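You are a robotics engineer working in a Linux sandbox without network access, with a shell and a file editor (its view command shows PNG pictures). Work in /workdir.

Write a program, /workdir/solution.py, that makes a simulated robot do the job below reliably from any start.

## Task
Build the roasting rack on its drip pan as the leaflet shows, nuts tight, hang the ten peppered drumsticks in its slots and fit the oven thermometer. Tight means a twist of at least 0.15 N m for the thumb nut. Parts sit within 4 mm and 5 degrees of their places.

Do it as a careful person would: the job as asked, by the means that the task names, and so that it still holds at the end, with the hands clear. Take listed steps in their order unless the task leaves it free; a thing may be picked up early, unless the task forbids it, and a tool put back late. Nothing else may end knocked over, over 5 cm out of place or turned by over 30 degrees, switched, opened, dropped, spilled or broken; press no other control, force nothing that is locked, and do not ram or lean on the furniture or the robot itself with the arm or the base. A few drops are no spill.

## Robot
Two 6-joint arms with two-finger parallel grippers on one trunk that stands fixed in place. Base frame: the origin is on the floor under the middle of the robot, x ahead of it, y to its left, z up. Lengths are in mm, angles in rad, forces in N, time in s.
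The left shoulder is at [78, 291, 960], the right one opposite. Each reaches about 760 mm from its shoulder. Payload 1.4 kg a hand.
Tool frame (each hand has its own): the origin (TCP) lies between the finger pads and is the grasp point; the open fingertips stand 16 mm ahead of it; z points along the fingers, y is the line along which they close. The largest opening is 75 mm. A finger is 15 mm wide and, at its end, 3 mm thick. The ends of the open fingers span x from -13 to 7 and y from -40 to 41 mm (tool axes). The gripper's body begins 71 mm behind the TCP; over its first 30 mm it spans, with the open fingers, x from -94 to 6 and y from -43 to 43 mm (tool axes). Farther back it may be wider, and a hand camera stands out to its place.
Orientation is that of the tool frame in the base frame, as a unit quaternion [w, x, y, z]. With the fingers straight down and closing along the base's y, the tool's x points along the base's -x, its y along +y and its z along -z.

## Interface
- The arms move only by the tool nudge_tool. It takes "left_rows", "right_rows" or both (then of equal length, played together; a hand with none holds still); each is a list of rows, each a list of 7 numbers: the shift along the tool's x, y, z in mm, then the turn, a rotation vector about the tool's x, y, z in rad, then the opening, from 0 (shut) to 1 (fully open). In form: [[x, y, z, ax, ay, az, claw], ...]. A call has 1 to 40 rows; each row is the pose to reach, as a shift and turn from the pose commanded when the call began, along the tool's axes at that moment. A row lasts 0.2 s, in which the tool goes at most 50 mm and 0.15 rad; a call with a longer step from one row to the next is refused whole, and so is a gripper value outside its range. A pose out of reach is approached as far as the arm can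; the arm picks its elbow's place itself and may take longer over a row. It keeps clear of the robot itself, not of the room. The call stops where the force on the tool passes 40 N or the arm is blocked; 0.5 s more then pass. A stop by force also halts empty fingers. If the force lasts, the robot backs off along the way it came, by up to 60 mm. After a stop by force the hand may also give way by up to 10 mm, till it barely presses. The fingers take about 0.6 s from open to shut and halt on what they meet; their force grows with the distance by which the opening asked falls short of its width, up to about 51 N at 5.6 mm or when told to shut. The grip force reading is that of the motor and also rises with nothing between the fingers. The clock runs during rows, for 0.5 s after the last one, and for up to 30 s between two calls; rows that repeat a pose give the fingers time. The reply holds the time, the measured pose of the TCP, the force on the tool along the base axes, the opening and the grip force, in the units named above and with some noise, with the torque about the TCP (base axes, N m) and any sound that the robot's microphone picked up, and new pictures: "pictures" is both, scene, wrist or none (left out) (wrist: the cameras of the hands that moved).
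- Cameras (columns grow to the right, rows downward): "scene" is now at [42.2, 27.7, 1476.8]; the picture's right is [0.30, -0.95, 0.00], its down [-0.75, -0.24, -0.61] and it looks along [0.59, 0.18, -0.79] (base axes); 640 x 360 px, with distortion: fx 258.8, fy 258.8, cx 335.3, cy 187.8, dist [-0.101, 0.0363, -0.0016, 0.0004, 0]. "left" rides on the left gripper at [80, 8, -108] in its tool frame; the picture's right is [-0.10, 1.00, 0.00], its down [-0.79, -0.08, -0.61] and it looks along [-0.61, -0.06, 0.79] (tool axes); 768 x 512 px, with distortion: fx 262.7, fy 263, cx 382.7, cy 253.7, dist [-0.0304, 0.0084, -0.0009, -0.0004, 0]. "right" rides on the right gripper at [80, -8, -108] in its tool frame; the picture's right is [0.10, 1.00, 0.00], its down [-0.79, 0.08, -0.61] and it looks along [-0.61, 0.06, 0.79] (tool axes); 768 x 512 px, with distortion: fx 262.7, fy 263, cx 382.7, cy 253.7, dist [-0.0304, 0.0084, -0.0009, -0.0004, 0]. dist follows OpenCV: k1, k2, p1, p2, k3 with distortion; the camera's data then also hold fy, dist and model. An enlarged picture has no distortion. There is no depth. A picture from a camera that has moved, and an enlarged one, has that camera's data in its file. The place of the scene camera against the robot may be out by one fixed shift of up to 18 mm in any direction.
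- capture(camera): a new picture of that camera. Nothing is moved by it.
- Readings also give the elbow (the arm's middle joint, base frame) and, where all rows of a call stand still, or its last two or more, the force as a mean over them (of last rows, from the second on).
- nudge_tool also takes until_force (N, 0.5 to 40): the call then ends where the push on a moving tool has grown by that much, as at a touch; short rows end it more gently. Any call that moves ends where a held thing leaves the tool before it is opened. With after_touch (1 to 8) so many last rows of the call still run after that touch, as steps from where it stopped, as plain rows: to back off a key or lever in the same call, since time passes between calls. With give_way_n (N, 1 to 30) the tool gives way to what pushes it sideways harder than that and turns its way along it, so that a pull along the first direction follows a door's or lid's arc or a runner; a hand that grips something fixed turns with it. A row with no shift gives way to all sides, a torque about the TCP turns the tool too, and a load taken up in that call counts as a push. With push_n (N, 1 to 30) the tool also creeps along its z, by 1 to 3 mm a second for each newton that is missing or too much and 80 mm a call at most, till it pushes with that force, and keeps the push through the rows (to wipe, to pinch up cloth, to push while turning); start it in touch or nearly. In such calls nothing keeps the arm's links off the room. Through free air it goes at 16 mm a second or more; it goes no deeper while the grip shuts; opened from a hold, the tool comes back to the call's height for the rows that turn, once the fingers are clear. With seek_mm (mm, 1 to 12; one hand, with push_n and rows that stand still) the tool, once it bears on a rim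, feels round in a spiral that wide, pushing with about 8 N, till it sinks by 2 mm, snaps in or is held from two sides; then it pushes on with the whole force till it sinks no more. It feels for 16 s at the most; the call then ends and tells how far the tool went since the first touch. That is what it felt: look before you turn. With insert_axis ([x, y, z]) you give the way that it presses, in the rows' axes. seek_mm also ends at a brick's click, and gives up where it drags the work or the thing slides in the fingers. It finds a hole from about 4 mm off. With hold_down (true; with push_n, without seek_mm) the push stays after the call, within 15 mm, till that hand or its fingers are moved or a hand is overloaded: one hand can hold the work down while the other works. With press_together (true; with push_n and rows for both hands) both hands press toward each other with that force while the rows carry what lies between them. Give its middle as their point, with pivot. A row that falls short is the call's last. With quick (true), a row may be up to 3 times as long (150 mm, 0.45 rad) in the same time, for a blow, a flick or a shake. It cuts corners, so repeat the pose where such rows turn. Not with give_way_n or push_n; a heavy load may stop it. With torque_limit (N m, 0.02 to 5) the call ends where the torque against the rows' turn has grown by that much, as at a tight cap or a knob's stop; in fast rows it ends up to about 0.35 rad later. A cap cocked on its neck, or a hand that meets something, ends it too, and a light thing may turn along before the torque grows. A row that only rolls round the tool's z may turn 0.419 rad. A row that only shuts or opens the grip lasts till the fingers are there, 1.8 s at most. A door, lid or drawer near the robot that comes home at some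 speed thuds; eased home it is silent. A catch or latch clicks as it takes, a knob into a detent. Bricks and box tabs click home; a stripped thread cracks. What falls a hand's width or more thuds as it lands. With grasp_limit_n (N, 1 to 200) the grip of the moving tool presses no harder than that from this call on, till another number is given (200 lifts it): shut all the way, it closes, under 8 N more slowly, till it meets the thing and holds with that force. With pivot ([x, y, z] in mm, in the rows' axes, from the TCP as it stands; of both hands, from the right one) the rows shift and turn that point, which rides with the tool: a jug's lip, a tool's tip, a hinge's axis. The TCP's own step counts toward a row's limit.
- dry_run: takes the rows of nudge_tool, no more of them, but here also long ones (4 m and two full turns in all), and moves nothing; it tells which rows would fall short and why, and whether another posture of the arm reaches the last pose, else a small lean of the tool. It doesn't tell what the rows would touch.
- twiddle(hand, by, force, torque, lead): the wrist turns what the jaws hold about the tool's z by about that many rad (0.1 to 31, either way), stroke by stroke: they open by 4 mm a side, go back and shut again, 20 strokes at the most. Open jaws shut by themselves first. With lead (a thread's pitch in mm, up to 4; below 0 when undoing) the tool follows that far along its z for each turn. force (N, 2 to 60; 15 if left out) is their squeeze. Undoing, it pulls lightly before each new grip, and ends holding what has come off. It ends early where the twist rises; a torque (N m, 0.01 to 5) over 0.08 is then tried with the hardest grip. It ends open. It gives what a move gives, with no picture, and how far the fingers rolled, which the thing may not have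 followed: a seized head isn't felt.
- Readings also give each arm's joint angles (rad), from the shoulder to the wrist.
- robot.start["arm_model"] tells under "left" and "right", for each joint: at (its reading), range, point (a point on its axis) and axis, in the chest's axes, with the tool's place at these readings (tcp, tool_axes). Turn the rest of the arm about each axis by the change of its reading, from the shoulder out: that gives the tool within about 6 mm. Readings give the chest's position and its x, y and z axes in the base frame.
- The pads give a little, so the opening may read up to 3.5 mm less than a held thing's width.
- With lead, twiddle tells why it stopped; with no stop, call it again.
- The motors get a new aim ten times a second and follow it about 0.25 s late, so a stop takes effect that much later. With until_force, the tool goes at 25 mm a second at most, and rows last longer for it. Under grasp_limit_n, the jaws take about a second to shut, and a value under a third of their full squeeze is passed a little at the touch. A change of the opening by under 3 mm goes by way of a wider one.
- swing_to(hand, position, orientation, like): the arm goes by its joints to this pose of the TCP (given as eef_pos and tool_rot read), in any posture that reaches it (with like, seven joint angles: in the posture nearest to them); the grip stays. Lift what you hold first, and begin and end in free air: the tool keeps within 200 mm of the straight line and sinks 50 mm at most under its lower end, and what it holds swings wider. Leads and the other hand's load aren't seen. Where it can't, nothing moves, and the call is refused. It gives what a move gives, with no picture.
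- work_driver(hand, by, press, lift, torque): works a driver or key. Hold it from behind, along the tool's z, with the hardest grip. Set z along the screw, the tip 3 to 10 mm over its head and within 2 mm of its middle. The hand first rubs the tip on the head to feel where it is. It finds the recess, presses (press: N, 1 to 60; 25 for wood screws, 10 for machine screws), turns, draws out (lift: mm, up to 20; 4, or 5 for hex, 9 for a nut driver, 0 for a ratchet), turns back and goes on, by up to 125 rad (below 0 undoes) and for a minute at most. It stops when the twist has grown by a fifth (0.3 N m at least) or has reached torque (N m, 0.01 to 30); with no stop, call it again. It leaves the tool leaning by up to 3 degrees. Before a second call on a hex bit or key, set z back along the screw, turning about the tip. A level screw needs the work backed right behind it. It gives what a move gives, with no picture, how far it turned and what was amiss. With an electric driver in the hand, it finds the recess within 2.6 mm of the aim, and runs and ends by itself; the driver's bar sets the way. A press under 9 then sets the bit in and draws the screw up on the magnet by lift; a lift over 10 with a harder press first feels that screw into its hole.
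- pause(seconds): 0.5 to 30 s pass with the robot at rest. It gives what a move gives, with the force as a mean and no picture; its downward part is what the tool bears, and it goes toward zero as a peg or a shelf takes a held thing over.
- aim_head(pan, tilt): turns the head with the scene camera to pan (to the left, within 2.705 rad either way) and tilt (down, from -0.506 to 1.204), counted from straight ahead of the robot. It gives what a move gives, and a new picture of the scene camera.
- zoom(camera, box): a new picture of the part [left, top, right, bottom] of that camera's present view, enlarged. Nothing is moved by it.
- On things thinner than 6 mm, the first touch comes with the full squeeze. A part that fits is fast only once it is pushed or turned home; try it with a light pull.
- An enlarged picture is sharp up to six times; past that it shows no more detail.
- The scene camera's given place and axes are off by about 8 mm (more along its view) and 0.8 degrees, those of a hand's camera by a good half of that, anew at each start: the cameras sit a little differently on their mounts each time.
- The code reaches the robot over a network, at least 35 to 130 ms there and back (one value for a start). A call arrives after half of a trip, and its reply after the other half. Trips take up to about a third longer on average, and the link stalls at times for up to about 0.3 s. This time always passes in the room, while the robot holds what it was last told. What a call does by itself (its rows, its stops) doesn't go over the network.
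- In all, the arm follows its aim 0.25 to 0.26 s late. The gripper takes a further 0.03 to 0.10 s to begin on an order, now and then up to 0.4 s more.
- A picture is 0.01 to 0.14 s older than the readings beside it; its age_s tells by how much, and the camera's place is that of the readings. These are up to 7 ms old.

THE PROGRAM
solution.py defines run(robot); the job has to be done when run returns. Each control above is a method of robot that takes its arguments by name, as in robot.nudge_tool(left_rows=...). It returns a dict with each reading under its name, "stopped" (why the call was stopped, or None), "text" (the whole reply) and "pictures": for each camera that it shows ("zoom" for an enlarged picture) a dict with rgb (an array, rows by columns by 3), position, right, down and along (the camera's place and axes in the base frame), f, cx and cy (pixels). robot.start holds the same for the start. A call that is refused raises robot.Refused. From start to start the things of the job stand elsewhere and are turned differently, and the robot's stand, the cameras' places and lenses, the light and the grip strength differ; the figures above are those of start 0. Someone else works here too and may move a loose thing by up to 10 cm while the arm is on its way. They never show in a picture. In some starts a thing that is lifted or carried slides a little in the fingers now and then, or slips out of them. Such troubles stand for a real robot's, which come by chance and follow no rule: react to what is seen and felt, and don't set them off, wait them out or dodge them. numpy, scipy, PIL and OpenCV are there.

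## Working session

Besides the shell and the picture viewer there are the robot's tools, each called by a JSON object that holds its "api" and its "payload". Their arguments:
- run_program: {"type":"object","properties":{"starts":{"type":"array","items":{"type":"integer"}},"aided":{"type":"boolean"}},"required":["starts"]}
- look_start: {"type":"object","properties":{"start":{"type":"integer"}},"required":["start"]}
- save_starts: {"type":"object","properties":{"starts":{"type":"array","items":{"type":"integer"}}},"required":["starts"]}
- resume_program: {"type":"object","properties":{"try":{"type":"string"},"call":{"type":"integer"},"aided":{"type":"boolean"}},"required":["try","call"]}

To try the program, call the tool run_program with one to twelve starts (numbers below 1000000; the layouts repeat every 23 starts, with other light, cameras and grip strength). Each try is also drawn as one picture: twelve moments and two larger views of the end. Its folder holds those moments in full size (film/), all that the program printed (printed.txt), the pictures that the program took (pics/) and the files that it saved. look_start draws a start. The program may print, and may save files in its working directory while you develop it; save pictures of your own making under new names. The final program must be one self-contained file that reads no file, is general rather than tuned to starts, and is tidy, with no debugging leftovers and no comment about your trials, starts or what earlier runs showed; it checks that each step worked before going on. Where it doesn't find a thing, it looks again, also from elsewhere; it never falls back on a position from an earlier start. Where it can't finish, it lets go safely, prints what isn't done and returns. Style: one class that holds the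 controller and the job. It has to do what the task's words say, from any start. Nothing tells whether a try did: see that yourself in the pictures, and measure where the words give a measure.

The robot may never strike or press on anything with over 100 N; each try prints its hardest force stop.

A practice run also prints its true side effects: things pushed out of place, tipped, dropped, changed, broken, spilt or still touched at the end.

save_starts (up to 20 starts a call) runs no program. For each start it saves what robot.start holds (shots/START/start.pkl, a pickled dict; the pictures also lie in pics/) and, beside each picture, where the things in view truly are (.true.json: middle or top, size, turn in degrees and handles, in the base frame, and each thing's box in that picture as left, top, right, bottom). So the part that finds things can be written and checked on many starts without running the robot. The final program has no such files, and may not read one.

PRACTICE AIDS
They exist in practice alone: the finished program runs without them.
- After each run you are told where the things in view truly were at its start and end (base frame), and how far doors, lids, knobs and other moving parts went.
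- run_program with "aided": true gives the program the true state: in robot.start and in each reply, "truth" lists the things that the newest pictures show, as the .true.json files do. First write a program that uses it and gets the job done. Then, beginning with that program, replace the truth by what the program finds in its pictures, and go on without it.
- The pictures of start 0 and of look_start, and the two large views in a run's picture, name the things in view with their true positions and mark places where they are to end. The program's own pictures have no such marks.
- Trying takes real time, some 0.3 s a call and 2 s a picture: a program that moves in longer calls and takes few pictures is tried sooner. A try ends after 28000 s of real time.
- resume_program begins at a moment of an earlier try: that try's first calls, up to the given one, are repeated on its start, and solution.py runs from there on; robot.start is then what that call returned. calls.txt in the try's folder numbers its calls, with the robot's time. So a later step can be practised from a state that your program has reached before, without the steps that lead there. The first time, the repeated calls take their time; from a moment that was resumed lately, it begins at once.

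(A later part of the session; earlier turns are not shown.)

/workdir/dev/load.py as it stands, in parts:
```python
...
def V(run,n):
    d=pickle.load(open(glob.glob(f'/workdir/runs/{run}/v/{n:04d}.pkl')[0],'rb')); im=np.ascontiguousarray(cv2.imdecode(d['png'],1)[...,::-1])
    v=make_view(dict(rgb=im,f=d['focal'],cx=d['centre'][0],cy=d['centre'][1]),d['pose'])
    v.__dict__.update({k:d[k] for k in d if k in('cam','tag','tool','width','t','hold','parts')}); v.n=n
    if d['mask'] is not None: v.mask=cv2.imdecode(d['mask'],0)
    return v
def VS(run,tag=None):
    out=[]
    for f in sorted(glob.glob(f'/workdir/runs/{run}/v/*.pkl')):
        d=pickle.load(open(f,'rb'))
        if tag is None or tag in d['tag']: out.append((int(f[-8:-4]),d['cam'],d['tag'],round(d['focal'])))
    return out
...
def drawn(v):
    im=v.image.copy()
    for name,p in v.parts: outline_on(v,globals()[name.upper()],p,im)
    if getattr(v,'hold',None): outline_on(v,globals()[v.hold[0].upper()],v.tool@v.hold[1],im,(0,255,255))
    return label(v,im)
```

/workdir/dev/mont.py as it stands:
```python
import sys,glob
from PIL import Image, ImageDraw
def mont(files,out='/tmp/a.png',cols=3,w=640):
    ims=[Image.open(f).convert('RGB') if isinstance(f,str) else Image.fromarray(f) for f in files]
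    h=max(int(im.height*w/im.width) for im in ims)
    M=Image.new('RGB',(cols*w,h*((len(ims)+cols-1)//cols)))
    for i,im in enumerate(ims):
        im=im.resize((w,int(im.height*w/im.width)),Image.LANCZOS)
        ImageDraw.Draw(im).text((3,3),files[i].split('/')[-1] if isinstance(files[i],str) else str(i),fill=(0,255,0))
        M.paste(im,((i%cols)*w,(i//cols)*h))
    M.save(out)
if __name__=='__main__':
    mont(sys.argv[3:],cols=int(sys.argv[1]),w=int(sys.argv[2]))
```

```bash
cd /workdir/dev; cat mk.py dbg.py load.py mock.py x3.py t25.py t21.py
```

```text
import sys,glob
src=''.join(open(f).read() for f in sorted(glob.glob('/workdir/src/[a-y]_*.py')))
if len(sys.argv)==1: out=src+open('/workdir/src/z_run.py').read()
else:
    st=[open(f).read() for p in sys.argv[2:] for f in glob.glob('/workdir/runs/'+p)]
    out=src+'RESUME=%r\n'%st+open('/workdir/dev/dbg.py').read()+open('/workdir/dev/'+sys.argv[1]).read()
compile(out,'solution.py','exec'); open('/workdir/solution.py','w').write(out)
import time; print(time.strftime('%H:%M'),len(out.split('\n')),'lines')

import pickle, base64, zlib, time, traceback, os
np.set_printoptions(precision=1,suppress=True,linewidth=170)
def dots(view,X,k=1,col=(0,255,0),im=None,r=6):
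    im=cv2.resize(view.image,None,fx=k,fy=k,interpolation=cv2.INTER_CUBIC) if im is None else im
    for u in (project(view,np.asarray(X)[:,:3])+0.5)*k-0.5:
        if np.abs(u).max()<5000: cv2.circle(im,(int(round(u[0]*8)),int(round(u[1]*8))),r,col,-1,cv2.LINE_AA,3)
    return im
class Debug(RackBuilder):
    def __init__(s,robot):
        s.n=0; s.t=0; s.tag=''; s.pending=[]; s.logf=open('log.txt','w'); os.makedirs('v',exist_ok=True); s.truth={}
        RackBuilder.__init__(s,robot)
        s.note(robot.start)
        for st in RESUME:
            st=pickle.loads(zlib.decompress(base64.b64decode(st)))
            if all(np.linalg.norm(st['arms'][h].read[:3,3]-robot.start[h+'_eef_pos'])<1.5 for h in HANDS) and abs(st['t']-robot.start['t'])<60:
                s.__dict__.update(st); s.note(robot.start); s.say('resumed at',s.n)
                for p in s.parts: p.kind=globals()[p.kind.upper()]
                break
        else:
            assert not RESUME or robot.start['t']<1,'no state'
    def say(s,*a):
        print('[%d %.0fs]'%(s.n,s.t),*a,file=s.logf,flush=True)
    def note(s,r):
        s.t=r.get('t',s.t)
        if r.get('truth'): s.truth=r['truth']
        return RackBuilder.note(s,r)
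    def call(s,control,**k):
        s.flush()
        r=RackBuilder.call(s,control,**k); s.n+=1
        extra=[l for l in r['text'].split('\n') if l and not l.startswith(('t:','left_','right_','chest','head','left joints allow','right joints allow','picture','Picture'))]
        if control not in('capture','zoom','aim_head') and (r.get('stopped') or extra): s.say('  !',control,r.get('stopped'),extra)
        return r
    def keep(s,v,cam):
        s.pending.append((v,cam,s.n,s.tag)); return v
    def flush(s):
        for v,cam,n,tag in s.pending:
            d=dict(png=cv2.imencode('.jpg',v.image[...,::-1],[1,97])[1],focal=v.focal,centre=v.centre,pose=v.pose,cam=cam,tag=tag,t=s.t,mask=None if v.mask is None else cv2.imencode('.png',v.mask)[1])
            if cam in HANDS: a=s.arms[cam]; d.update(tool=s.tool(cam),width=a.width,hold=None if a.part is None else (a.part.kind.name,a.hold))
            d['parts']=[(p.kind.name,p.pose) for p in s.parts if p.pose is not None]
            pickle.dump(d,open('v/%04d.pkl'%n,'wb'))
        s.pending=[]
    def picture(s,c): return s.keep(RackBuilder.picture(s,c),c)
    def enlarged(s,c,*a,**k): return s.keep(RackBuilder.enlarged(s,c,*a,**k),c)
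    def panorama(s,*a,**k): return s.keep(RackBuilder.panorama(s,*a,**k),'scene')
    def desc(s,k,p): return '%s t%.0f y%.0f'%(middle_of(k,p).round(1),np.arccos(np.clip(p[2,2],-1,1))/DEG,np.arctan2(p[1,2],p[0,2])/DEG)
    def overview(s,kinds):
        RackBuilder.overview(s,kinds)
        for k in kinds: s.say('stock',k.name,' '.join(s.desc(k,p.pose)+' %.2f'%p.score for p in s.known(k)))
    def pick_up(s,part,move,*a,**k):
        s.tag=part.kind.name
        s.say('PICK',move.hand,part.kind.name,s.desc(part.kind,part.pose),'h',move.height,'q',(s.solve(move.hand,move.tool)/DEG).round(),'->',move.place[:3,3].round(),'t%d'%(np.arccos(move.place[2,2])/DEG),(s.solve(move.hand,move.end)/DEG).round(),'%.1f'%move.cost)
        r=RackBuilder.pick_up(s,part,move,*a,**k); s.rep(move.hand,'  picked %s'%r); return r
    def close_look(s,hand,part):
        r=RackBuilder.close_look(s,hand,part); s.say('  close',r,s.desc(part.kind,part.pose)); return r
    def check_hold(s,hand,*a,**k):
        h=s.arms[hand].hold; f=RackBuilder.check_hold(s,hand,*a,**k); d=difference(f.pose,h)
        s.say('  hold',f.hits,'%.2f'%f.share,d[:3],d[3:]/DEG); return f
    def lower(s,hand,*a,**k):
        r=RackBuilder.lower(s,hand,*a,**k); s.say('  lower %.1f'%r,s.held(hand)[:3,3],'F',s.arms[hand].force); return r
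    def stir(s,hand,*a,**k):
        RackBuilder.stir(s,hand,*a,**k); s.say('  stir',s.held(hand)[:3,3] if s.arms[hand].part else '','F',s.arms[hand].force)
    def true(s,name):
        out=[]
        for t in s.truth:
            if name in t['name']: out.append((placed(inverse(s.site),[t['centre']])[0].round(1).tolist(),t['yaw'],t['tilt']))
        return out
    def survey(s,target=None):
        v=RackBuilder.survey(s,target); return v if target is None else s.keep(v,'scene')
    def learn_errors(s,hand,slopes,fit):
        T=s.tool(hand); RackBuilder.learn_errors(s,hand,slopes,fit); d=difference(s.tool(hand),T)
        s.say('  look',hand,fit.hits,'%.2f'%fit.share,d[:3],d[3:]/DEG)
    def look(s,hand,*a,**k):
        v=RackBuilder.look(s,hand,*a,**k)
        if not v.matched: s.say('  look',hand,'UNMATCHED')
        return v
    def settle(s,hand,*a,**k):
        n=s.n; m=RackBuilder.settle(s,hand,*a,**k); s.say('  settle',hand,s.n-n,'%.2f'%m); return m
    def rep(s,hand,tag,goal=None):
        a=s.arms[hand]; T=s.tool(hand); d=None if goal is None else difference(T,goal)
        s.say(tag,hand,T[:3,3],*(() if goal is None else ('off',d[:3],d[3:]/DEG)),'lead',(s.lead(hand)*1000).round(),'F',a.force,'T',(a.torque*100).round(),'w',a.width)
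    def checkpoint(s,name):
        s.call('pause',seconds=0.5)
        st={k:v for k,v in s.__dict__.items() if k not in('robot','logf','pending','truth')}
        for p in s.parts: p.kind=p.kind.name
        blob=pickle.dumps(st)
        for p in s.parts: p.kind=globals()[p.kind.upper()]
        open('cp_%s.txt'%name,'w').write(base64.b64encode(zlib.compress(blob)).decode()); s.say('CHECKPOINT',name,s.n)
def run(robot):
    t0=time.time(); s=Debug(robot)
    try: experiment(s)
    except Exception:
        s.say(traceback.format_exc()); print(traceback.format_exc()[-300:])
    s.flush(); s.say('END real %.0f cpu %.0f'%(time.time()-t0,time.process_time()))
import glob,pickle,sys,json,time
sys.path.insert(0,'/workdir/dev')
from mont import mont
_src=''.join(open(f).read() for f in sorted(glob.glob('/workdir/src/[a-y]_*.py')))
exec(compile(_src,'src','exec'))
np.set_printoptions(precision=2,suppress=True,linewidth=170)
def truth0(s):
    return json.load(open(f'/workdir/shots/{s}/pics/000_scene.true.json'))['things']
def dots(view,X,k=1,col=(0,255,0),im=None,r=6):
    im=cv2.resize(view.image,None,fx=k,fy=k,interpolation=cv2.INTER_CUBIC) if im is None else im
    for u in (project(view,np.asarray(X)[:,:3])+0.5)*k-0.5:
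        if np.abs(u).max()<5000: cv2.circle(im,(int(round(u[0]*8)),int(round(u[1]*8))),r,col,-1,cv2.LINE_AA,3)
    return im
class Fake:
    def __init__(s,start): s.start=start; s.next=None
    def __getattr__(s,n):
        if n.startswith('__'): raise AttributeError(n)
        return lambda **k:s.next
def V(run,n):
    d=pickle.load(open(glob.glob(f'/workdir/runs/{run}/v/{n:04d}.pkl')[0],'rb')); im=np.ascontiguousarray(cv2.imdecode(d['png'],1)[...,::-1])
    v=make_view(dict(rgb=im,f=d['focal'],cx=d['centre'][0],cy=d['centre'][1]),d['pose'])
    v.__dict__.update({k:d[k] for k in d if k in('cam','tag','tool','width','t','hold','parts')}); v.n=n
    if d['mask'] is not None: v.mask=cv2.imdecode(d['mask'],0)
    return v
def VS(run,tag=None):
    out=[]
    for f in sorted(glob.glob(f'/workdir/runs/{run}/v/*.pkl')):
        d=pickle.load(open(f,'rb'))
        if tag is None or tag in d['tag']: out.append((int(f[-8:-4]),d['cam'],d['tag'],round(d['focal'])))
    return out
def CP(run,name):
    import base64,zlib
    b=RackBuilder.__new__(RackBuilder); b.__dict__.update(pickle.loads(zlib.decompress(base64.b64decode(open(glob.glob(f'/workdir/runs/{run}/cp_{name}.txt')[0]).read()))))
    for p in getattr(b,'parts',[]): p.kind=globals()[p.kind.upper()]
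    return b
def label(v,im=None):
    im=(v.image if im is None else im).copy(); cv2.putText(im,'%d %s'%(v.n,v.tag),(30,22),0,0.7,(0,255,0),2); return im
def outline_on(v,kind,pose,im,col=(0,255,0),k=1):
    return dots(v,edges_at(pose,kind.outline(placed(inverse(pose),[v.pose[:3,3]])[0],2.5)),k,col,im,r=6)
def drawn(v):
    im=v.image.copy()
    for name,p in v.parts: outline_on(v,globals()[name.upper()],p,im)
    if getattr(v,'hold',None): outline_on(v,globals()[v.hold[0].upper()],v.tool@v.hold[1],im,(0,255,255))
    return label(v,im)
from load import *
from t23 import desc
PANS={0:(440,130),1:(440,30),2:(440,130),3:(440,30),4:(440,80),5:(490,130),6:(390,30),7:(390,130),8:(490,30),9:(490,30),10:(490,-20),11:(490,-20),12:(490,-70),13:(490,30),14:(440,-20),15:(490,-70),16:(490,-20),17:(490,30),18:(390,80),19:(490,-20)}
class MockRobot:
    class Refused(Exception): pass
    def __init__(s):
        s.start=pickle.load(open('/workdir/shots/0/start.pkl','rb')); s.t=0; s.n=0; s.w={h:75. for h in HANDS}; s.between={h:0 for h in HANDS}
        s.pose={h:frame(s.start[h+'_eef_pos'],Rotation.from_quat(np.roll(s.start[h+'_tool_rot'],-1)).as_matrix()) for h in HANDS}
    def reply(s):
        r=dict(t=s.t,stopped=None,text=''); s.n+=1
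        for h in HANDS:
            r.update({h+'_eef_pos':s.pose[h][:3,3],h+'_tool_rot':np.roll(Rotation.from_matrix(s.pose[h][:3,:3]).as_quat(),1),h+'_gripper_width':s.w[h],h+'_ft_force':[0,0,0],h+'_wrist_torque':[0,0,0]})
        return r
    def nudge_tool(s,**k):
        for h in HANDS:
            rows=k.get(h+'_rows')
            if rows:
                rows=np.array(rows); assert len(rows)<=40 and np.isfinite(rows).all()
                s.pose[h]=s.pose[h]@frame(rows[-1,:3],turn(rows[-1,3:6])); s.w[h]=max(rows[-1,6]*75,s.between[h]); s.t+=0.2*len(rows)+0.6
        return s.reply()
    def pause(s,seconds): s.t+=seconds; return s.reply()
    def swing_to(s,**k): return s.reply()
friction_play=lambda t:0*t
import load; load.friction_play=friction_play
class Mock(RackBuilder):
    quiet=False
    def __init__(s,n,nuts=()):
        RackBuilder.__init__(s,MockRobot()); s.n=n; s.nuts=nuts; s.pics=0
        for a in s.arms.values(): a.errors[18:24]=0
    def say(s,*a):
        if not s.quiet: print('   [%ds]'%s.robot.t,*a)
    def find_site(s): s.site=frame((*PANS[s.n],0))
    def calibrate(s,h): pass
    def look(s,h,*a,**k): s.pics+=1
    def close_look(s,h,p,*a,**k): s.pics+=2; return True
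    def check_hold(s,*a,**k): s.pics+=2; return Record(share=1)
    def settle(s,*a,**k): return 0
    def overview(s,kinds):
        if s.parts: return
        def add(k,p): s.parts.append(Record(kind=k,pose=p,fitted=False))
        add(PLATE,frame((0,365,764.5))); add(POST,frame((116,-367,750)))
        for x in(-35,30):
            for y in(-335,-400): add(LEG,frame((x,y,750)))
        for x in(-141,-65,-3,73,134):
            for k in(-1,1): add(DRUMSTICK,posed(DRUMSTICK,np.array([x,k*232,768.5]),spin(2,-k*np.pi/2)@spin(1,93*DEG)))
        for x,y,t,yaw in s.nuts:
            g=750 if abs(x)<170 and abs(y)<440 else 740
            add(NUT,posed(NUT,np.array([x,y,g+{0:10,180:5,90:12}[t]]),spin(2,yaw*DEG)@spin(1,t*DEG)))
        t=[t for t in truth0(s.n) if 'therm' in t['name']][0]; A=spin(2,(t['yaw']+180)*DEG)@spin(1,t['tilt']*DEG)
        add(THERMOMETER,frame(np.array(t['centre'])-[*PANS[s.n],0]-40*A[:,2],A))
    def pick_up(s,part,move,*a,**k):
        s.robot.between[move.hand]=move.width-1
        s.say('pick',move.hand,part.kind.name,desc(part),'h',move.height,'q',(s.solve(move.hand,move.tool)/DEG).round(),'->',(move.place[:3,3]).round(),'t%d'%(np.arccos(move.place[2,2])/DEG),(s.solve(move.hand,move.end)/DEG).round(),'%.1f'%move.cost)
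        return RackBuilder.pick_up(s,part,move,*a,**k)
NUTS={1:[(82,-337,0,0),(136,-315,0,0),(-19,-474,0,0),(-85,-493,0,0)],5:[(-141,-326,0,0),(68,-303,0,0),(-57,-443,0,0),(197,-372,180,0)],7:[(175,-331,0,0),(90,-476,0,0),(-20,-486,0,0),(-181,-415,90,180)],
      10:[(-42,-491,0,0),(-176,-448,0,0),(180,-400,0,0),(85,-395,0,0)],16:[(79,-320,0,0),(-129,-481,0,0),(64,-458,0,0),(-2,-399,0,0)],18:[(132,-307,0,0),(134,-444,0,0),(-121,-408,0,0),(0,-445,0,0)]}
if __name__=='__main__':
  for n in map(int,sys.argv[1:]):
    t=time.time(); b=Mock(n,NUTS.get(n,())); print(n,PANS[n])
    try:
        b.get_ready()
        for c in CORNERS: b.fit_leg(c)
        b.fit_plate()
    except Trouble as e: print('   TROUBLE',e)
    print('   sim %ds calls %d cpu %ds'%(b.robot.t,b.robot.n,time.time()-t))
def closeups(s,h,part,views):
    m=middle_of(part.kind,part.pose) if part.kind is not DRUMSTICK else part.pose[:3,3]-45*part.pose[:3,2]
    r={'nut':20,'thermometer':70,'drumstick':60}[part.kind.name]
    for heading,lean,d in views:
        T=frame(m+d*UP,pointing(heading*DEG,lean*DEG))@frame((0,0,-20))
        if s.strain(h,T[None,None],s.boxes(),75)[0]<np.inf:
            s.travel(h,T); v=s.look(h); s.enlarged(h,v,m+np.vstack([np.eye(3),-np.eye(3)])*r)
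def nut_test(s,mode):
    h='right'; a=s.arms[h]; s.tag='nutcu'
    leg=min(s.known(LEG),key=lambda p:p.pose[0,3]-p.pose[1,3])
    nuts=[p for p in s.known(NUT) if p.pose[2,2]>0.9]; nut=min(nuts,key=lambda p:p.pose[0,3])
    closeups(s,h,nut,[(0,0,40),(50,30,35),(-50,20,35)])
    T=frame(leg.pose[:3,3]+205*UP,pointing(0,0)); s.travel(h,T); s.close_look(h,leg)
    goal=frame(placed(leg.pose,[(0,0,150)])[0])
    holds=NUT.holds; keep=holds.costs.copy(); holds.costs=np.where(holds.tools[:,2,2]<-0.999,keep,np.inf)
    h,tool=s.bring(NUT,goal,lambda p:()); holds.costs=keep
    tool=s.carrying(h,goal,tool); s.travel(h,shifted(tool,30*UP)); s.check_hold(h)
    tool=s.carrying(h,goal,tool); above=shifted(tool,20*UP); s.slide(h,above,step=5); s.settle(h,above,0.7,[a.hold[:3,3]],6,0.3)
    def see(tag):
        s.tag=tag; v=s.picture(h); s.enlarged(h,v,goal[:3,3]+np.vstack([np.eye(3),-np.eye(3)])*22+12*UP); s.rep(h,tag); s.say('    nut',s.held(h)[:3,3]-goal[:3,3])
    see('above')
    s.lower(h,shifted(tool,16*UP),7); see('pressed')
    s.stir(h,shifted(tool,9*UP),2.5); see('stirred')
    s.checkpoint('on')
    if mode==0:
        for k in range(7):
            r=s.call('twiddle',hand=h,by=[3.2,6.3,12.6,12.6,25,25,12][k],lead=1.0,torque=0.2,force=15); a.in_step=False; see('tw%d'%k)
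    else:
        for k in range(14):
            T=s.tool(h); q=s.joints(h); z=T[2,3]
            def at(roll,z): 
                P=frame((0,0,z))@frame(goal[:3,3]*[1,1,0])@frame(axes=pointing(0,0)@spin(2,roll)); return P
            if k:
                s.set_jaws(h,36); s.slide(h,at(-1.5,zn),step=40); s.set_jaws(h,0,15); see('regrip%d'%k) if k%3==1 else None
            r0=-1.5 if k else np.arctan2(*(pointing(0,0).T@T[:3,:3])[1::-1,0]); z=s.tool(h)[2,3]
            s.follow(h,s.solve(h,np.array([at(r,z-3) for r in np.arange(r0,1.6,0.14)])),learn=False); s.rep(h,'stroke%d'%k); zn=s.tool(h)[2,3]
        s.set_jaws(h,36); see('end')
def drum_test(s,forces):
    h='right'; a=s.arms[h]; s.tag='drumcu'
    ds=sorted([p for p in s.known(DRUMSTICK) if p.pose[1,3]<0],key=lambda p:p.pose[0,3])
    closeups(s,h,ds[0],[(0,0,50),(20,40,50),(90,20,50)])
    s.tag='thcu'; closeups(s,h,s.known(THERMOMETER)[0],[(0,10,70),(50,35,70),(-50,35,70)])
    for part,force in zip(ds,forces):
        home=part.pose; K=placed(part.pose,[(0,0,8)])[0]; yaw=np.arctan2(home[1,2],home[0,2])
        tool=frame(K,pointing(yaw,20*DEG))@frame((0,0,-6))
        move=Record(hand=h,tool=tool,height=8,width=28,end=tool,place=home,final=True,cost=0)
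        s.pick_up(part,move,force); s.say('FORCE',force,'w',a.grip_width)
        def see(tag):
            s.tag=tag; s.survey(); s.rep(h,tag); T=s.tool(h)[:3,3]; s.say('    ',min(s.true('drum'),key=lambda t:np.linalg.norm(np.subtract(t[0],T))))
        see('lift36')
        for dz,dy in ((40,-15),(35,-30),(40,-30)):
            s.slide(h,shifted(s.tool(h),(0,dy,dz)),step=10); see('lift')
        s.call('pause',seconds=2); see('rest'); v=s.picture(h); s.enlarged(h,v,s.tool(h)[:3,3]+np.vstack([np.eye(3),-np.eye(3)])*40-25*UP)
        s.set_jaws(h,0,200); see('hard')
        s.slide(h,shifted(s.tool(h),(0,75,-100)),step=10); s.slide(h,shifted(s.tool(h),(0,0,-10)),step=10); s.set_jaws(h,50); a.part=None; part.pose=home
        s.slide(h,shifted(s.tool(h),(0,0,100)))
def experiment(s):
    mode={(440,30,609):'L',(490,-20,781):'L',(490,130,289):'L',(390,130,269):'L',(440,30,619):'N0',(440,80,530):'N1',(390,30,541):'N0',(490,30,657):'D0',(490,-70,326):'D1'}
    T=s.truth; p=[t['centre'] for t in T if 'plate' in t['name']][0]; th=[t['centre'] for t in T if 'therm' in t['name']][0]
    mode=mode[min(mode,key=lambda k:abs(k[0]-p[0])+abs(k[1]+365-p[1])+abs(k[2]-th[0]))]
    s.get_ready(); s.say('site',s.site[:3,3],mode); s.checkpoint('ready')
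    if mode=='L':
        for c in CORNERS: s.fit_leg(c); s.survey(); s.say(s.true('leg'))
        s.checkpoint('legs'); s.fit_plate(); s.survey(); s.say(s.true('plate')); s.checkpoint('plate')
    elif mode[0]=='N': nut_test(s,int(mode[1]))
    else: drum_test(s,[(2,6),(4,10)][int(mode[1])])
from load import *
def lm(run,n,cp='ready'):
    v=V(run,n)
    try: b=CP(run,cp)
    except Exception: b=CP('010_start1','ready')
    b.parts=[Record(kind=globals()[k.upper()],pose=p,fitted=False) for k,p in v.parts]
    im=drawn(v); dots(v,b.landmarks(v.pose[:3,3]),1,(255,255,0),im,8)
    if v.mask is not None: im[cv2.Canny(v.mask,10,20)>0]=(255,0,255)
    return im
if __name__=='__main__':
    ims=[lm('*'+a.split(':')[0],int(n)) for a in sys.argv[3:] for n in a.split(':')[1].split(',')]
    mont(ims,cols=int(sys.argv[1]),w=int(sys.argv[2]))
from load import *
def crop(run,P,half=30,k=None,cam='scene',ns=None):
    best=None
    for n,c,tag,f in VS(run):
        if ns and n not in ns: continue
        if cam and c!=cam: continue
        v=V(run,n); u=project(v,np.array([P],float))[0]; d=np.linalg.norm(v.pose[:3,3]-P); r=half*v.focal/d
        if in_view(v,u[None],r*0.6)[0] and (np.array(P)-v.pose[:3,3])@v.pose[:3,2]>0 and (best is None or r>best[0]): best=(r,v,u)
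    r,v,u=best; s=200/r
    M=np.array([[s,0,200-s*u[0]],[0,s,200-s*u[1]]])
    im=cv2.warpAffine(v.image,M,(400,400),flags=cv2.INTER_CUBIC)
    w=make_view(dict(rgb=im,f=v.focal*s,cx=200+s*(v.centre[0]-u[0]),cy=200+s*(v.centre[1]-u[1])),v.pose); w.n=v.n; w.tag=''
    return w
if __name__=='__main__':
    L=[crop('007_start5',(200,-365,752)),crop('007_start7',(-182,-415,752)),crop('007_start1',(-5,-475,750)),crop('007_start7',(-95,-360,770),55),crop('007_start16',(290,-425,765),60),crop('007_start18',(195,-190,770),55),crop('007_start5',(-195,-570,765),55),crop('007_start1',(-140,-200,766),80)]
    mont([label(v) for v in L],cols=4,w=400)
```

View /workdir/start0/pics/000_scene.png

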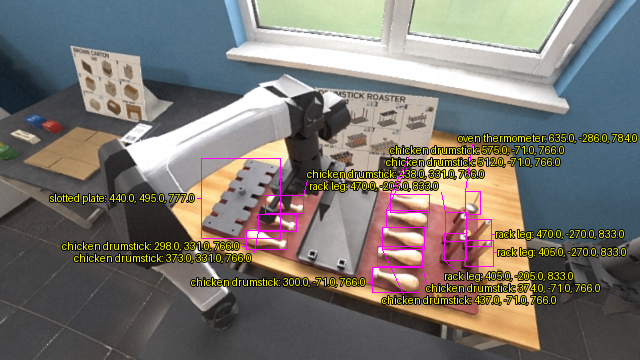

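```bash
cd /workdir/runs; ls 010_start1 | head -20; cut -c1-230 010_start1/log.txt | head -120
```

```text
calls.txt
cp_ready.txt
film
film.png
log.txt
pics
printed.txt
solution.py
v
[12 13s] stock plate [ -0.5 362.7 763.4] t0 y33 0.74
[12 13s] stock drumstick [  -4.  -233.1  768.2] t93 y87 0.71 [ -63.  -233.2  768.3] t92 y94 0.71 [-140.2 -233.6  768.2] t93 y88 0.70 [  73.7 -233.   768.2] t92 y94 0.69 [ 132.4 -233.   768. ] t93 y87 0.67 [-143.4  229.6  768.2] t9
[12 13s] stock leg [ -33.4 -400.8  897.8] t2 y124 0.54 [  31.4 -400.5  897.8] t3 y135 0.50 [  31.2 -335.5  897.8] t3 y140 0.47 [ -33.6 -335.7  897.8] t2 y128 0.46
[12 13s] stock post [ 115.5 -367.3  817.9] t2 y152 0.46
[12 13s] stock nut [ 136.1 -315.4  759.6] t1 y-39 0.67 [  82.3 -337.5  759.6] t1 y-26 0.66 [ -18.5 -475.3  749.9] t1 y-141 0.53 [ -85.2 -493.7  749.8] t2 y-91 0.51
[12 13s] stock thermometer [ 201.5 -374.4  761.8] t89 y4 0.43
[15 34s]   look left 105 0.76 [-4.4  8.4  5.2] [-0.6  0.3  2. ]
[17 37s]   look left 118 0.84 [ 2.2 -3.7 -1.1] [-0.5  0.1 -0.2]
[19 41s]   look left 138 0.78 [ 3.2 -2.3  0.2] [0.1 0.  0.1]
[21 45s]   look left 77 0.88 [ 0.8  0.1 -5.4] [ 0.1 -0.1 -0.1]
[23 48s]   look left 84 0.82 [0.3 0.3 0.5] [ 0.2 -0.3  0.3]
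[25 51s]   look left 100 0.75 [ 0.4 -0.4 -0.9] [-0.2 -0.1 -0.1]
[25 51s]   look left 381 0.91 [0.4 1.4 2. ] [0.  0.2 0.3]
[29 62s]   look right 85 0.73 [-4.3 12.6 -1.8] [ 2.4 -2.1 -2.5]
[31 65s]   look right 95 0.80 [-1.2  2.  -0.2] [0.4 0.3 0.4]
[33 69s]   look right 97 0.67 [-0.7 -0.6  0.2] [ 0.1 -0.1 -0.2]
[35 73s]   look right 71 0.82 [ 0.3 -0.9 -0.3] [-0.6 -0.3  0.3]
[37 76s]   look right 103 0.79 [ 0.1  0.9 -0.4] [0.2 0.2 0.1]
[37 76s]   look right 322 0.92 [ 3.9 -2.8  2.8] [-0.3 -0.  -0. ]
[38 81s] site [438.7  32.1   0. ] L
[39 82s] CHECKPOINT ready 39
[39 82s] PICK left leg [ -33.6 -335.7  897.8] t2 y128 h 115.0 q [-54.  66.  56.  -9.  32.  13.] -> [143.  45. 754.] t0 [-32.  37. 109. -33. -29. -12.] 1.9
[41 90s]   look left UNMATCHED
[42 90s]   close True [ -34.4 -334.1  897.6] t0 y-99
[44 93s]   settle left 0 1.23
[46 96s]   picked True left [ -35.  -326.2  892.3] lead [ -5. -29. -10.  -5.  -5.  -5.] F [  8.8 -11.4  -3.4] T [ 8.  7. -2.] w 11.2
[48 100s]   look left UNMATCHED
[49 100s]   hold 37 0.70 [-0.2 -0.6  3.3] [ 0.8 -0.9 -0.1]
[54 106s]   settle left 4 2.17
[55 107s]   lower -7.7 [141.8  46.5 771.4] F [-0.1 -0.3  2. ]
[56 109s]   lower -5.0 [140.2  44.4 749. ] F [-1.7  1.9  4.1]
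[60 112s] [([144.2, 43.3, 837.0], 1.0, 0), ([-32.5, -402.2, 833.0], -90.0, 0), ([32.3, -337.0, 833.0], -90.0, 0), ([32.5, -402.0, 833.0], -90.0, 0)]
[60 112s] PICK right leg [  31.2 -335.5  897.8] t3 y140 h 115.0 q [ -1.  10. 136. -18.   1.  -2.] -> [143. -45. 754.] t0 [34. 49. 70. 16. 25. 23.] 1.8
[63 124s]   look right UNMATCHED
[64 124s]   close True [  31.1 -333.   896.7] t5 y8
[64 124s]   picked False right [   7.9 -334.5  913.8] lead [ 6.  3. 10. -6. 15.  7.] F [ 0.6 -0.7  2.8] T [ 0.  7. 12.] w 28.1
[64 124s] PICK right leg [  31.1 -333.   896.7] t5 y8 h 115.0 q [ -1.  11. 130.  -6.  -1.  -2.] -> [143. -45. 754.] t0 [34. 49. 70. 16. 25. 23.] 1.8
[66 126s]   look right UNMATCHED
[67 126s]   close True [  37.  -332.6  894.8] t11 y8
[67 126s]   picked False right [   5.5 -335.7  913.8] lead [ -2.   6. -10.   9.  -7.  -4.] F [-4.1  0.5 -0.4] T [-1. -4. -7.] w 28.1
[67 126s] PICK right leg [  37.  -332.6  894.8] t11 y8 h 115.0 q [ -1.  14. 122.   5.  -1.  -3.] -> [143. -45. 754.] t0 [34. 49. 70. 16. 25. 23.] 1.8
[69 128s]   look right 36 0.65 [-0.7 -0.7  1. ] [ 0.2 -0.1  0. ]
[70 128s]   close True [  26.5 -333.6  899.4] t1 y162
[70 128s]   picked False right [   9.3 -332.7  915.5] lead [  3.  13. -15.  12.  10. -11.] F [-3.4 -0.3 -0.1] T [10.  1.  2.] w 28.1
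[70 128s] PICK right leg [  26.5 -333.6  899.4] t1 y162 h 115.0 q [ -1.  10. 136. -16.  -2.  -2.] -> [143. -45. 754.] t0 [34. 50. 70. 16. 25. 23.] 1.7
[72 131s]   look right UNMATCHED
[73 131s]   close True [  38.1 -333.1  896.7] t9 y6
[73 131s]   picked False right [   1.9 -333.9  916.3] lead [ -7. -12.  12. -11.  -9.   8.] F [ 5.8 -0.2  0. ] T [-7. 13.  6.] w 28.1
[73 131s] PICK right leg [  38.1 -333.1  896.7] t9 y6 h 115.0 q [ -1.  14. 123.   2.  -4.  -5.] -> [143. -45. 754.] t0 [34. 50. 70. 16. 25. 23.] 1.8
[75 133s]   look right UNMATCHED
[76 133s]   close True [  36.6 -332.3  894. ] t16 y9
[76 133s]   picked False right [  12.2 -335.   915.4] lead [ -9.  11. -16.  16. -17. -15.] F [-4.4  0.4 -1.4] T [-6. -5. -9.] w 28.1
[76 133s] PICK right leg [  36.6 -332.3  894. ] t16 y9 h 115.0 q [ -2.  17. 116.  13.  -6.  -9.] -> [143. -45. 754.] t0 [34. 50. 70. 16. 25. 23.] 1.8
[78 136s]   look right 45 0.70 [0.5 1.6 0.6] [ 0.4 -0.1  0.1]
[79 136s] Traceback (most recent call last):
  File "solution.py", line 1507, in run
    try: experiment(s)
         ~~~~~~~~~~^^^
  File "solution.py", line 1573, in experiment
    for c in CORNERS: s.fit_leg(c); s.survey(); s.say(s.true('leg'))
                      ~~~~~~~~~^^^
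  File "solution.py", line 1407, in fit_leg
    hand, tool = self.bring(LEG, goal, stops)
                 ~~~~~~~~~~^^^^^^^^^^^^^^^^^^
  File "solution.py", line 1382, in bring
    if not self.pick_up(part, move):
           ~~~~~~~~~~~~^^^^^^^^^^^^
  File "solution.py", line 1469, in pick_up
    r=RackBuilder.pick_up(s,part,move,*a,**k); s.rep(move.hand,'  picked %s'%r); return r
  File "solution.py", line 1248, in pick_up
    if not self.close_look(hand, part):
           ~~~~~~~~~~~~~~~^^^^^^^^^^^^
  File "solution.py", line 1471, in close_look
    r=RackBuilder.close_look(s,hand,part); s.say('  close',r,s.desc(part.kind,part.pose)); return r
  File "solution.py", line 1171, in close_look
    raise Trouble("a %s is no longer where it was" % kind.name)
<run_path>.Trouble: a leg is no longer where it was

[79 136s] END real 279 cpu 32
```

```bash
cd /workdir/runs; cut -c1-230 010_start9/log.txt | head -90; cat 010_start9/printed.txt | head -30
```

```text
[15 13s] stock plate [ -0.4 363.5 763.7] t0 y48 0.76
[15 13s] stock drumstick [ -63.  -232.9  768.3] t93 y94 0.73 [-140.4 -233.2  768.2] t93 y88 0.73 [  -3.7 -233.   768.2] t93 y87 0.73 [  73.6 -232.8  768.3] t93 y94 0.70 [-143.7  230.3  768.2] t92 y-86 0.70 [-65.  230.4 768.3] t92 
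[15 13s] stock leg [ -34.  -401.   897.8] t3 y135 0.54 [  31.  -401.   897.7] t4 y140 0.52 [  30.7 -335.6  897.8] t2 y146 0.46 [ -33.9 -335.8  897.8] t3 y137 0.45
[15 13s] stock post [ 116.  -367.2  817.9] t2 y136 0.43
[15 13s] stock nut [-115.6 -295.8  759.5] t1 y-29 0.65 [   2.1 -498.7  749.9] t2 y-48 0.60 [ -74.  -435.7  759.9] t1 y103 0.58 [-150.7 -482.1  744.9] t179 y131 0.46
[15 13s] stock thermometer [-222.4 -294.1  763. ] t73 y0 0.41
[18 30s]   look left 102 0.81 [-7.7 -7.9 -0.1] [ 0.6 -2.3 -1.5]
[20 33s]   look left 113 0.92 [-2.7 -2.1  0.2] [-0.2  0.3 -0.5]
[22 38s]   look left 138 0.83 [3.3 0.2 1.1] [-0.2  0.1  0. ]
[24 41s]   look left 74 0.87 [ 0.6 -0.7 -3.1] [ 0.  -0.  -0.3]
[26 45s]   look left 83 0.90 [ 0.3 -0.  -0.2] [ 0.2 -0.1  0.1]
[28 48s]   look left 108 0.84 [-0.5 -0.4  1.1] [-0.1 -0.  -0.1]
[28 48s]   look left 375 0.89 [-0.4  1.   2.2] [0.  0.  0.1]
[32 57s]   look right 85 0.76 [-6.   0.8 -0.1] [ 2.8 -1.1  2.2]
[34 60s]   look right 69 0.70 [-3.  -1.7  1.1] [0.2 0.3 0.2]
[36 64s]   look right 93 0.73 [-5.   3.5 -1.2] [ 0.2  0.1 -0.3]
[38 68s]   look right 56 0.80 [ 0.6 -0.8 -0.1] [-0.5 -0.4  0.3]
[40 70s]   look right 76 0.75 [-0.7  0.3  1.8] [0.3 0.  0.1]
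[40 70s]   look right 307 0.88 [-1.1 -2.4 -0.9] [ 0.1  0.1 -0.2]
[41 75s] site [476.5  22.5   0. ] D0
[42 76s] CHECKPOINT ready 42
[44 81s]   look right 79 0.78 [-0.5 -1.2  1.8] [-0.   0.1 -0.3]
[47 84s]   look right 72 0.73 [ 0.7 -0.  -1. ] [-0.3  0.1  0.2]
[50 88s]   look right 55 0.60 [ 0.5 -0.6 -0.3] [-0.2 -0.1 -0.1]
[51 88s] PICK right drumstick [-140.4 -233.2  768.2] t93 y88 h 8 q [ 29.  29. 119.  21. -17. -57.] -> [-138. -153.  764.] t92 [ 29.  29. 119.  21. -17. -57.] 0.0
[53 90s]   look right 56 0.53 [ 0.5 -1.2 -0.7] [-0.3 -0.  -0.2]
[54 90s]   close True [-142.5 -224.9  764.9] t95 y87
[54 90s]   picked False right [-136.6 -155.   820.1] lead [  1.   8.  -1. -20.  11.   9.] F [-4.6 -3.1  1.3] T [2. 7. 6.] w 44.0
[54 90s] Traceback (most recent call last):
  File "solution.py", line 1507, in run
    try: experiment(s)
         ~~~~~~~~~~^^^
  File "solution.py", line 1576, in experiment
    else: drum_test(s,[(2,6),(4,10)][int(mode[1])])
          ~~~~~~~~~^^^^^^^^^^^^^^^^^^^^^^^^^^^^^^^^
  File "solution.py", line 1557, in drum_test
    s.pick_up(part,move,force); s.say('FORCE',force,'w',a.grip_width)
                                                        ^^^^^^^^^^^^
AttributeError: 'types.SimpleNamespace' object has no attribute 'grip_width'

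[54 90s] END real 179 cpu 22
~~~~~^^^^^^^^^^^^^^^^^^^^^^^^^^^^^^^^
  File "solution.py", line 1557, in drum_test
    s.pick_up(part,move,force); s.say('FORCE',force,'w',a.grip_width)
                                                        ^^^^^^^^^^^^
AttributeError: 'types.SimpleNamespace' object has no attribute 'grip_width'
```

```bash
cd /workdir/dev; python t25.py 3 620 010_start1:15,21,29,35,41,48,63,64,69 && echo ok
```

```text
ok
```

View /tmp/a.png

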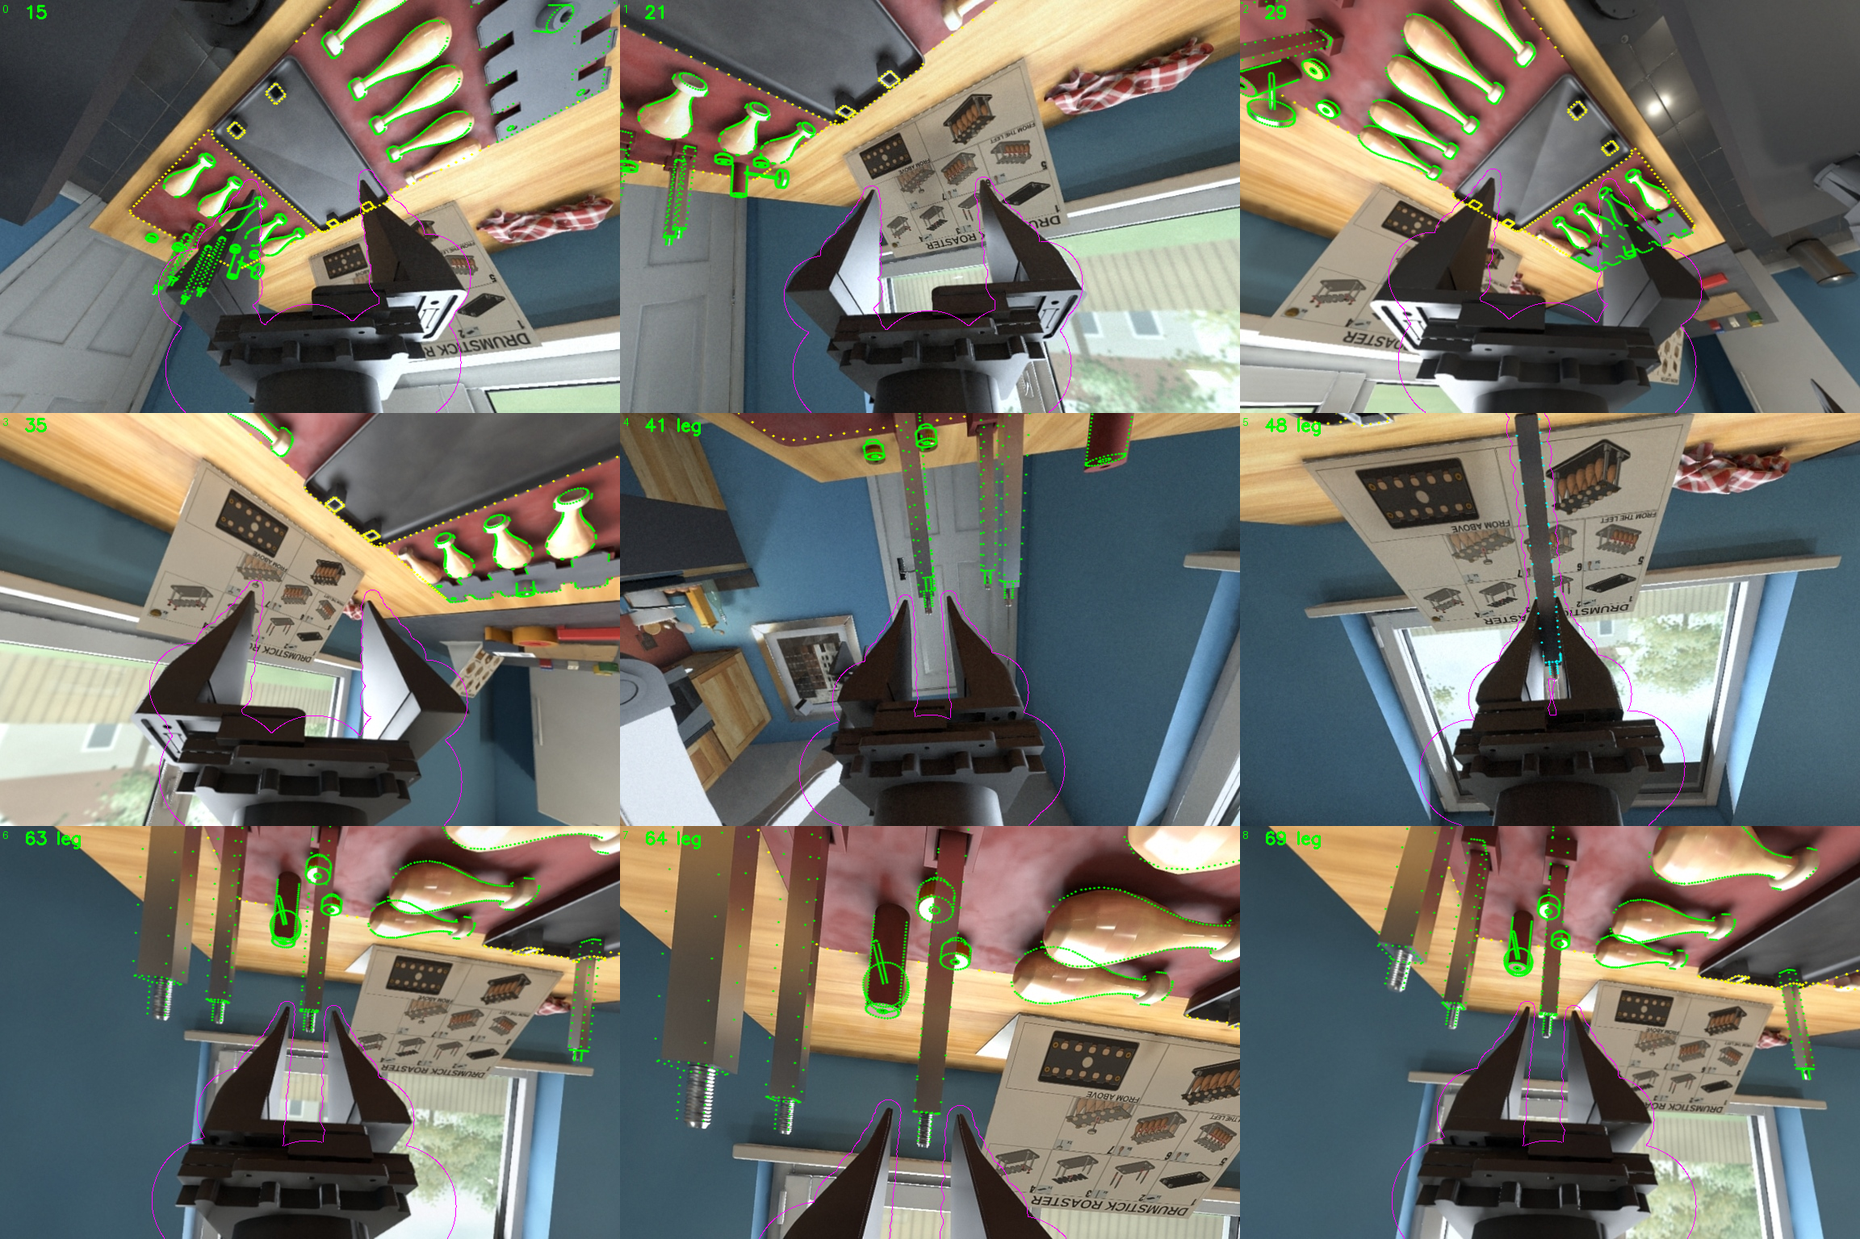

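```bash
cd /workdir/dev; python - <<'E'
from load import *
for r in ('010_start9','010_start12','010_start3'):
    print(r,[(n,t,f) for n,c,t,f in VS(r) if 'cu' in t or 'above' in t or 'rest' in t])
ims=[]
for r in ('010_start9','010_start12','010_start3'):
    ims+=[drawn(V(r,n)) for n,c,t,f in VS(r) if 'cu' in t and f>300]
mont(ims,cols=4,w=480)
E
tail -25 ../runs/010_start3/log.txt | cut -c1-250
```

```text
010_start9 [(44, 'drumcu', 263), (45, 'drumcu', 814), (47, 'drumcu', 263), (48, 'drumcu', 726), (50, 'drumcu', 263), (51, 'drumcu', 732)]
010_start12 [(44, 'drumcu', 263), (45, 'drumcu', 843), (47, 'drumcu', 263), (48, 'drumcu', 745), (50, 'drumcu', 263), (51, 'drumcu', 778), (53, 'thcu', 263), (54, 'thcu', 733), (56, 'thcu', 263), (57, 'thcu', 664), (59, 'thcu', 263), (60, 'thcu', 724), (76, 'rest', 253), (77, 'rest', 263), (78, 'rest', 1095), (101, 'rest', 253), (102, 'rest', 263), (103, 'rest', 1101)]
010_start3 [(43, 'nutcu', 263), (44, 'nutcu', 1298)]
    T=frame(leg.pose[:3,3]+205*UP,pointing(0,0)); s.travel(h,T); s.close_look(h,leg)
                                                  ~~~~~~~~^^^^^
  File "solution.py", line 875, in travel
    reply = self.follow(hand, np.array(path + path[-1:]))
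  File "solution.py", line 836, in follow
    self.get_in_step(hand)
    ~~~~~~~~~~~~~~~~^^^^^^
  File "solution.py", line 860, in get_in_step
    self.call("swing_to", hand=hand, position=arm.read[:3, 3].tolist(), like=[float(v) for v in like],
    ~~~~~~~~~^^^^^^^^^^^^^^^^^^^^^^^^^^^^^^^^^^^^^^^^^^^^^^^^^^^^^^^^^^^^^^^^^^^^^^^^^^^^^^^^^^^^^^^^^
              orientation=np.roll(Rotation.from_matrix(arm.read[:3, :3]).as_quat(), 1).tolist())
              ^^^^^^^^^^^^^^^^^^^^^^^^^^^^^^^^^^^^^^^^^^^^^^^^^^^^^^^^^^^^^^^^^^^^^^^^^^^^^^^^^^
  File "solution.py", line 1446, in call
    r=RackBuilder.call(s,control,**k); s.n+=1
  File "solution.py", line 680, in call
    return self.note(getattr(self.robot, control)(**arguments))
                     ~~~~~~~~~~~~~~~~~~~~~~~~~~~~^^^^^^^^^^^^^
           ~~~~~~~~~~~~^^
Refused: it found no way there; nothing moved

[44 92s] END real 182 cpu 26
```

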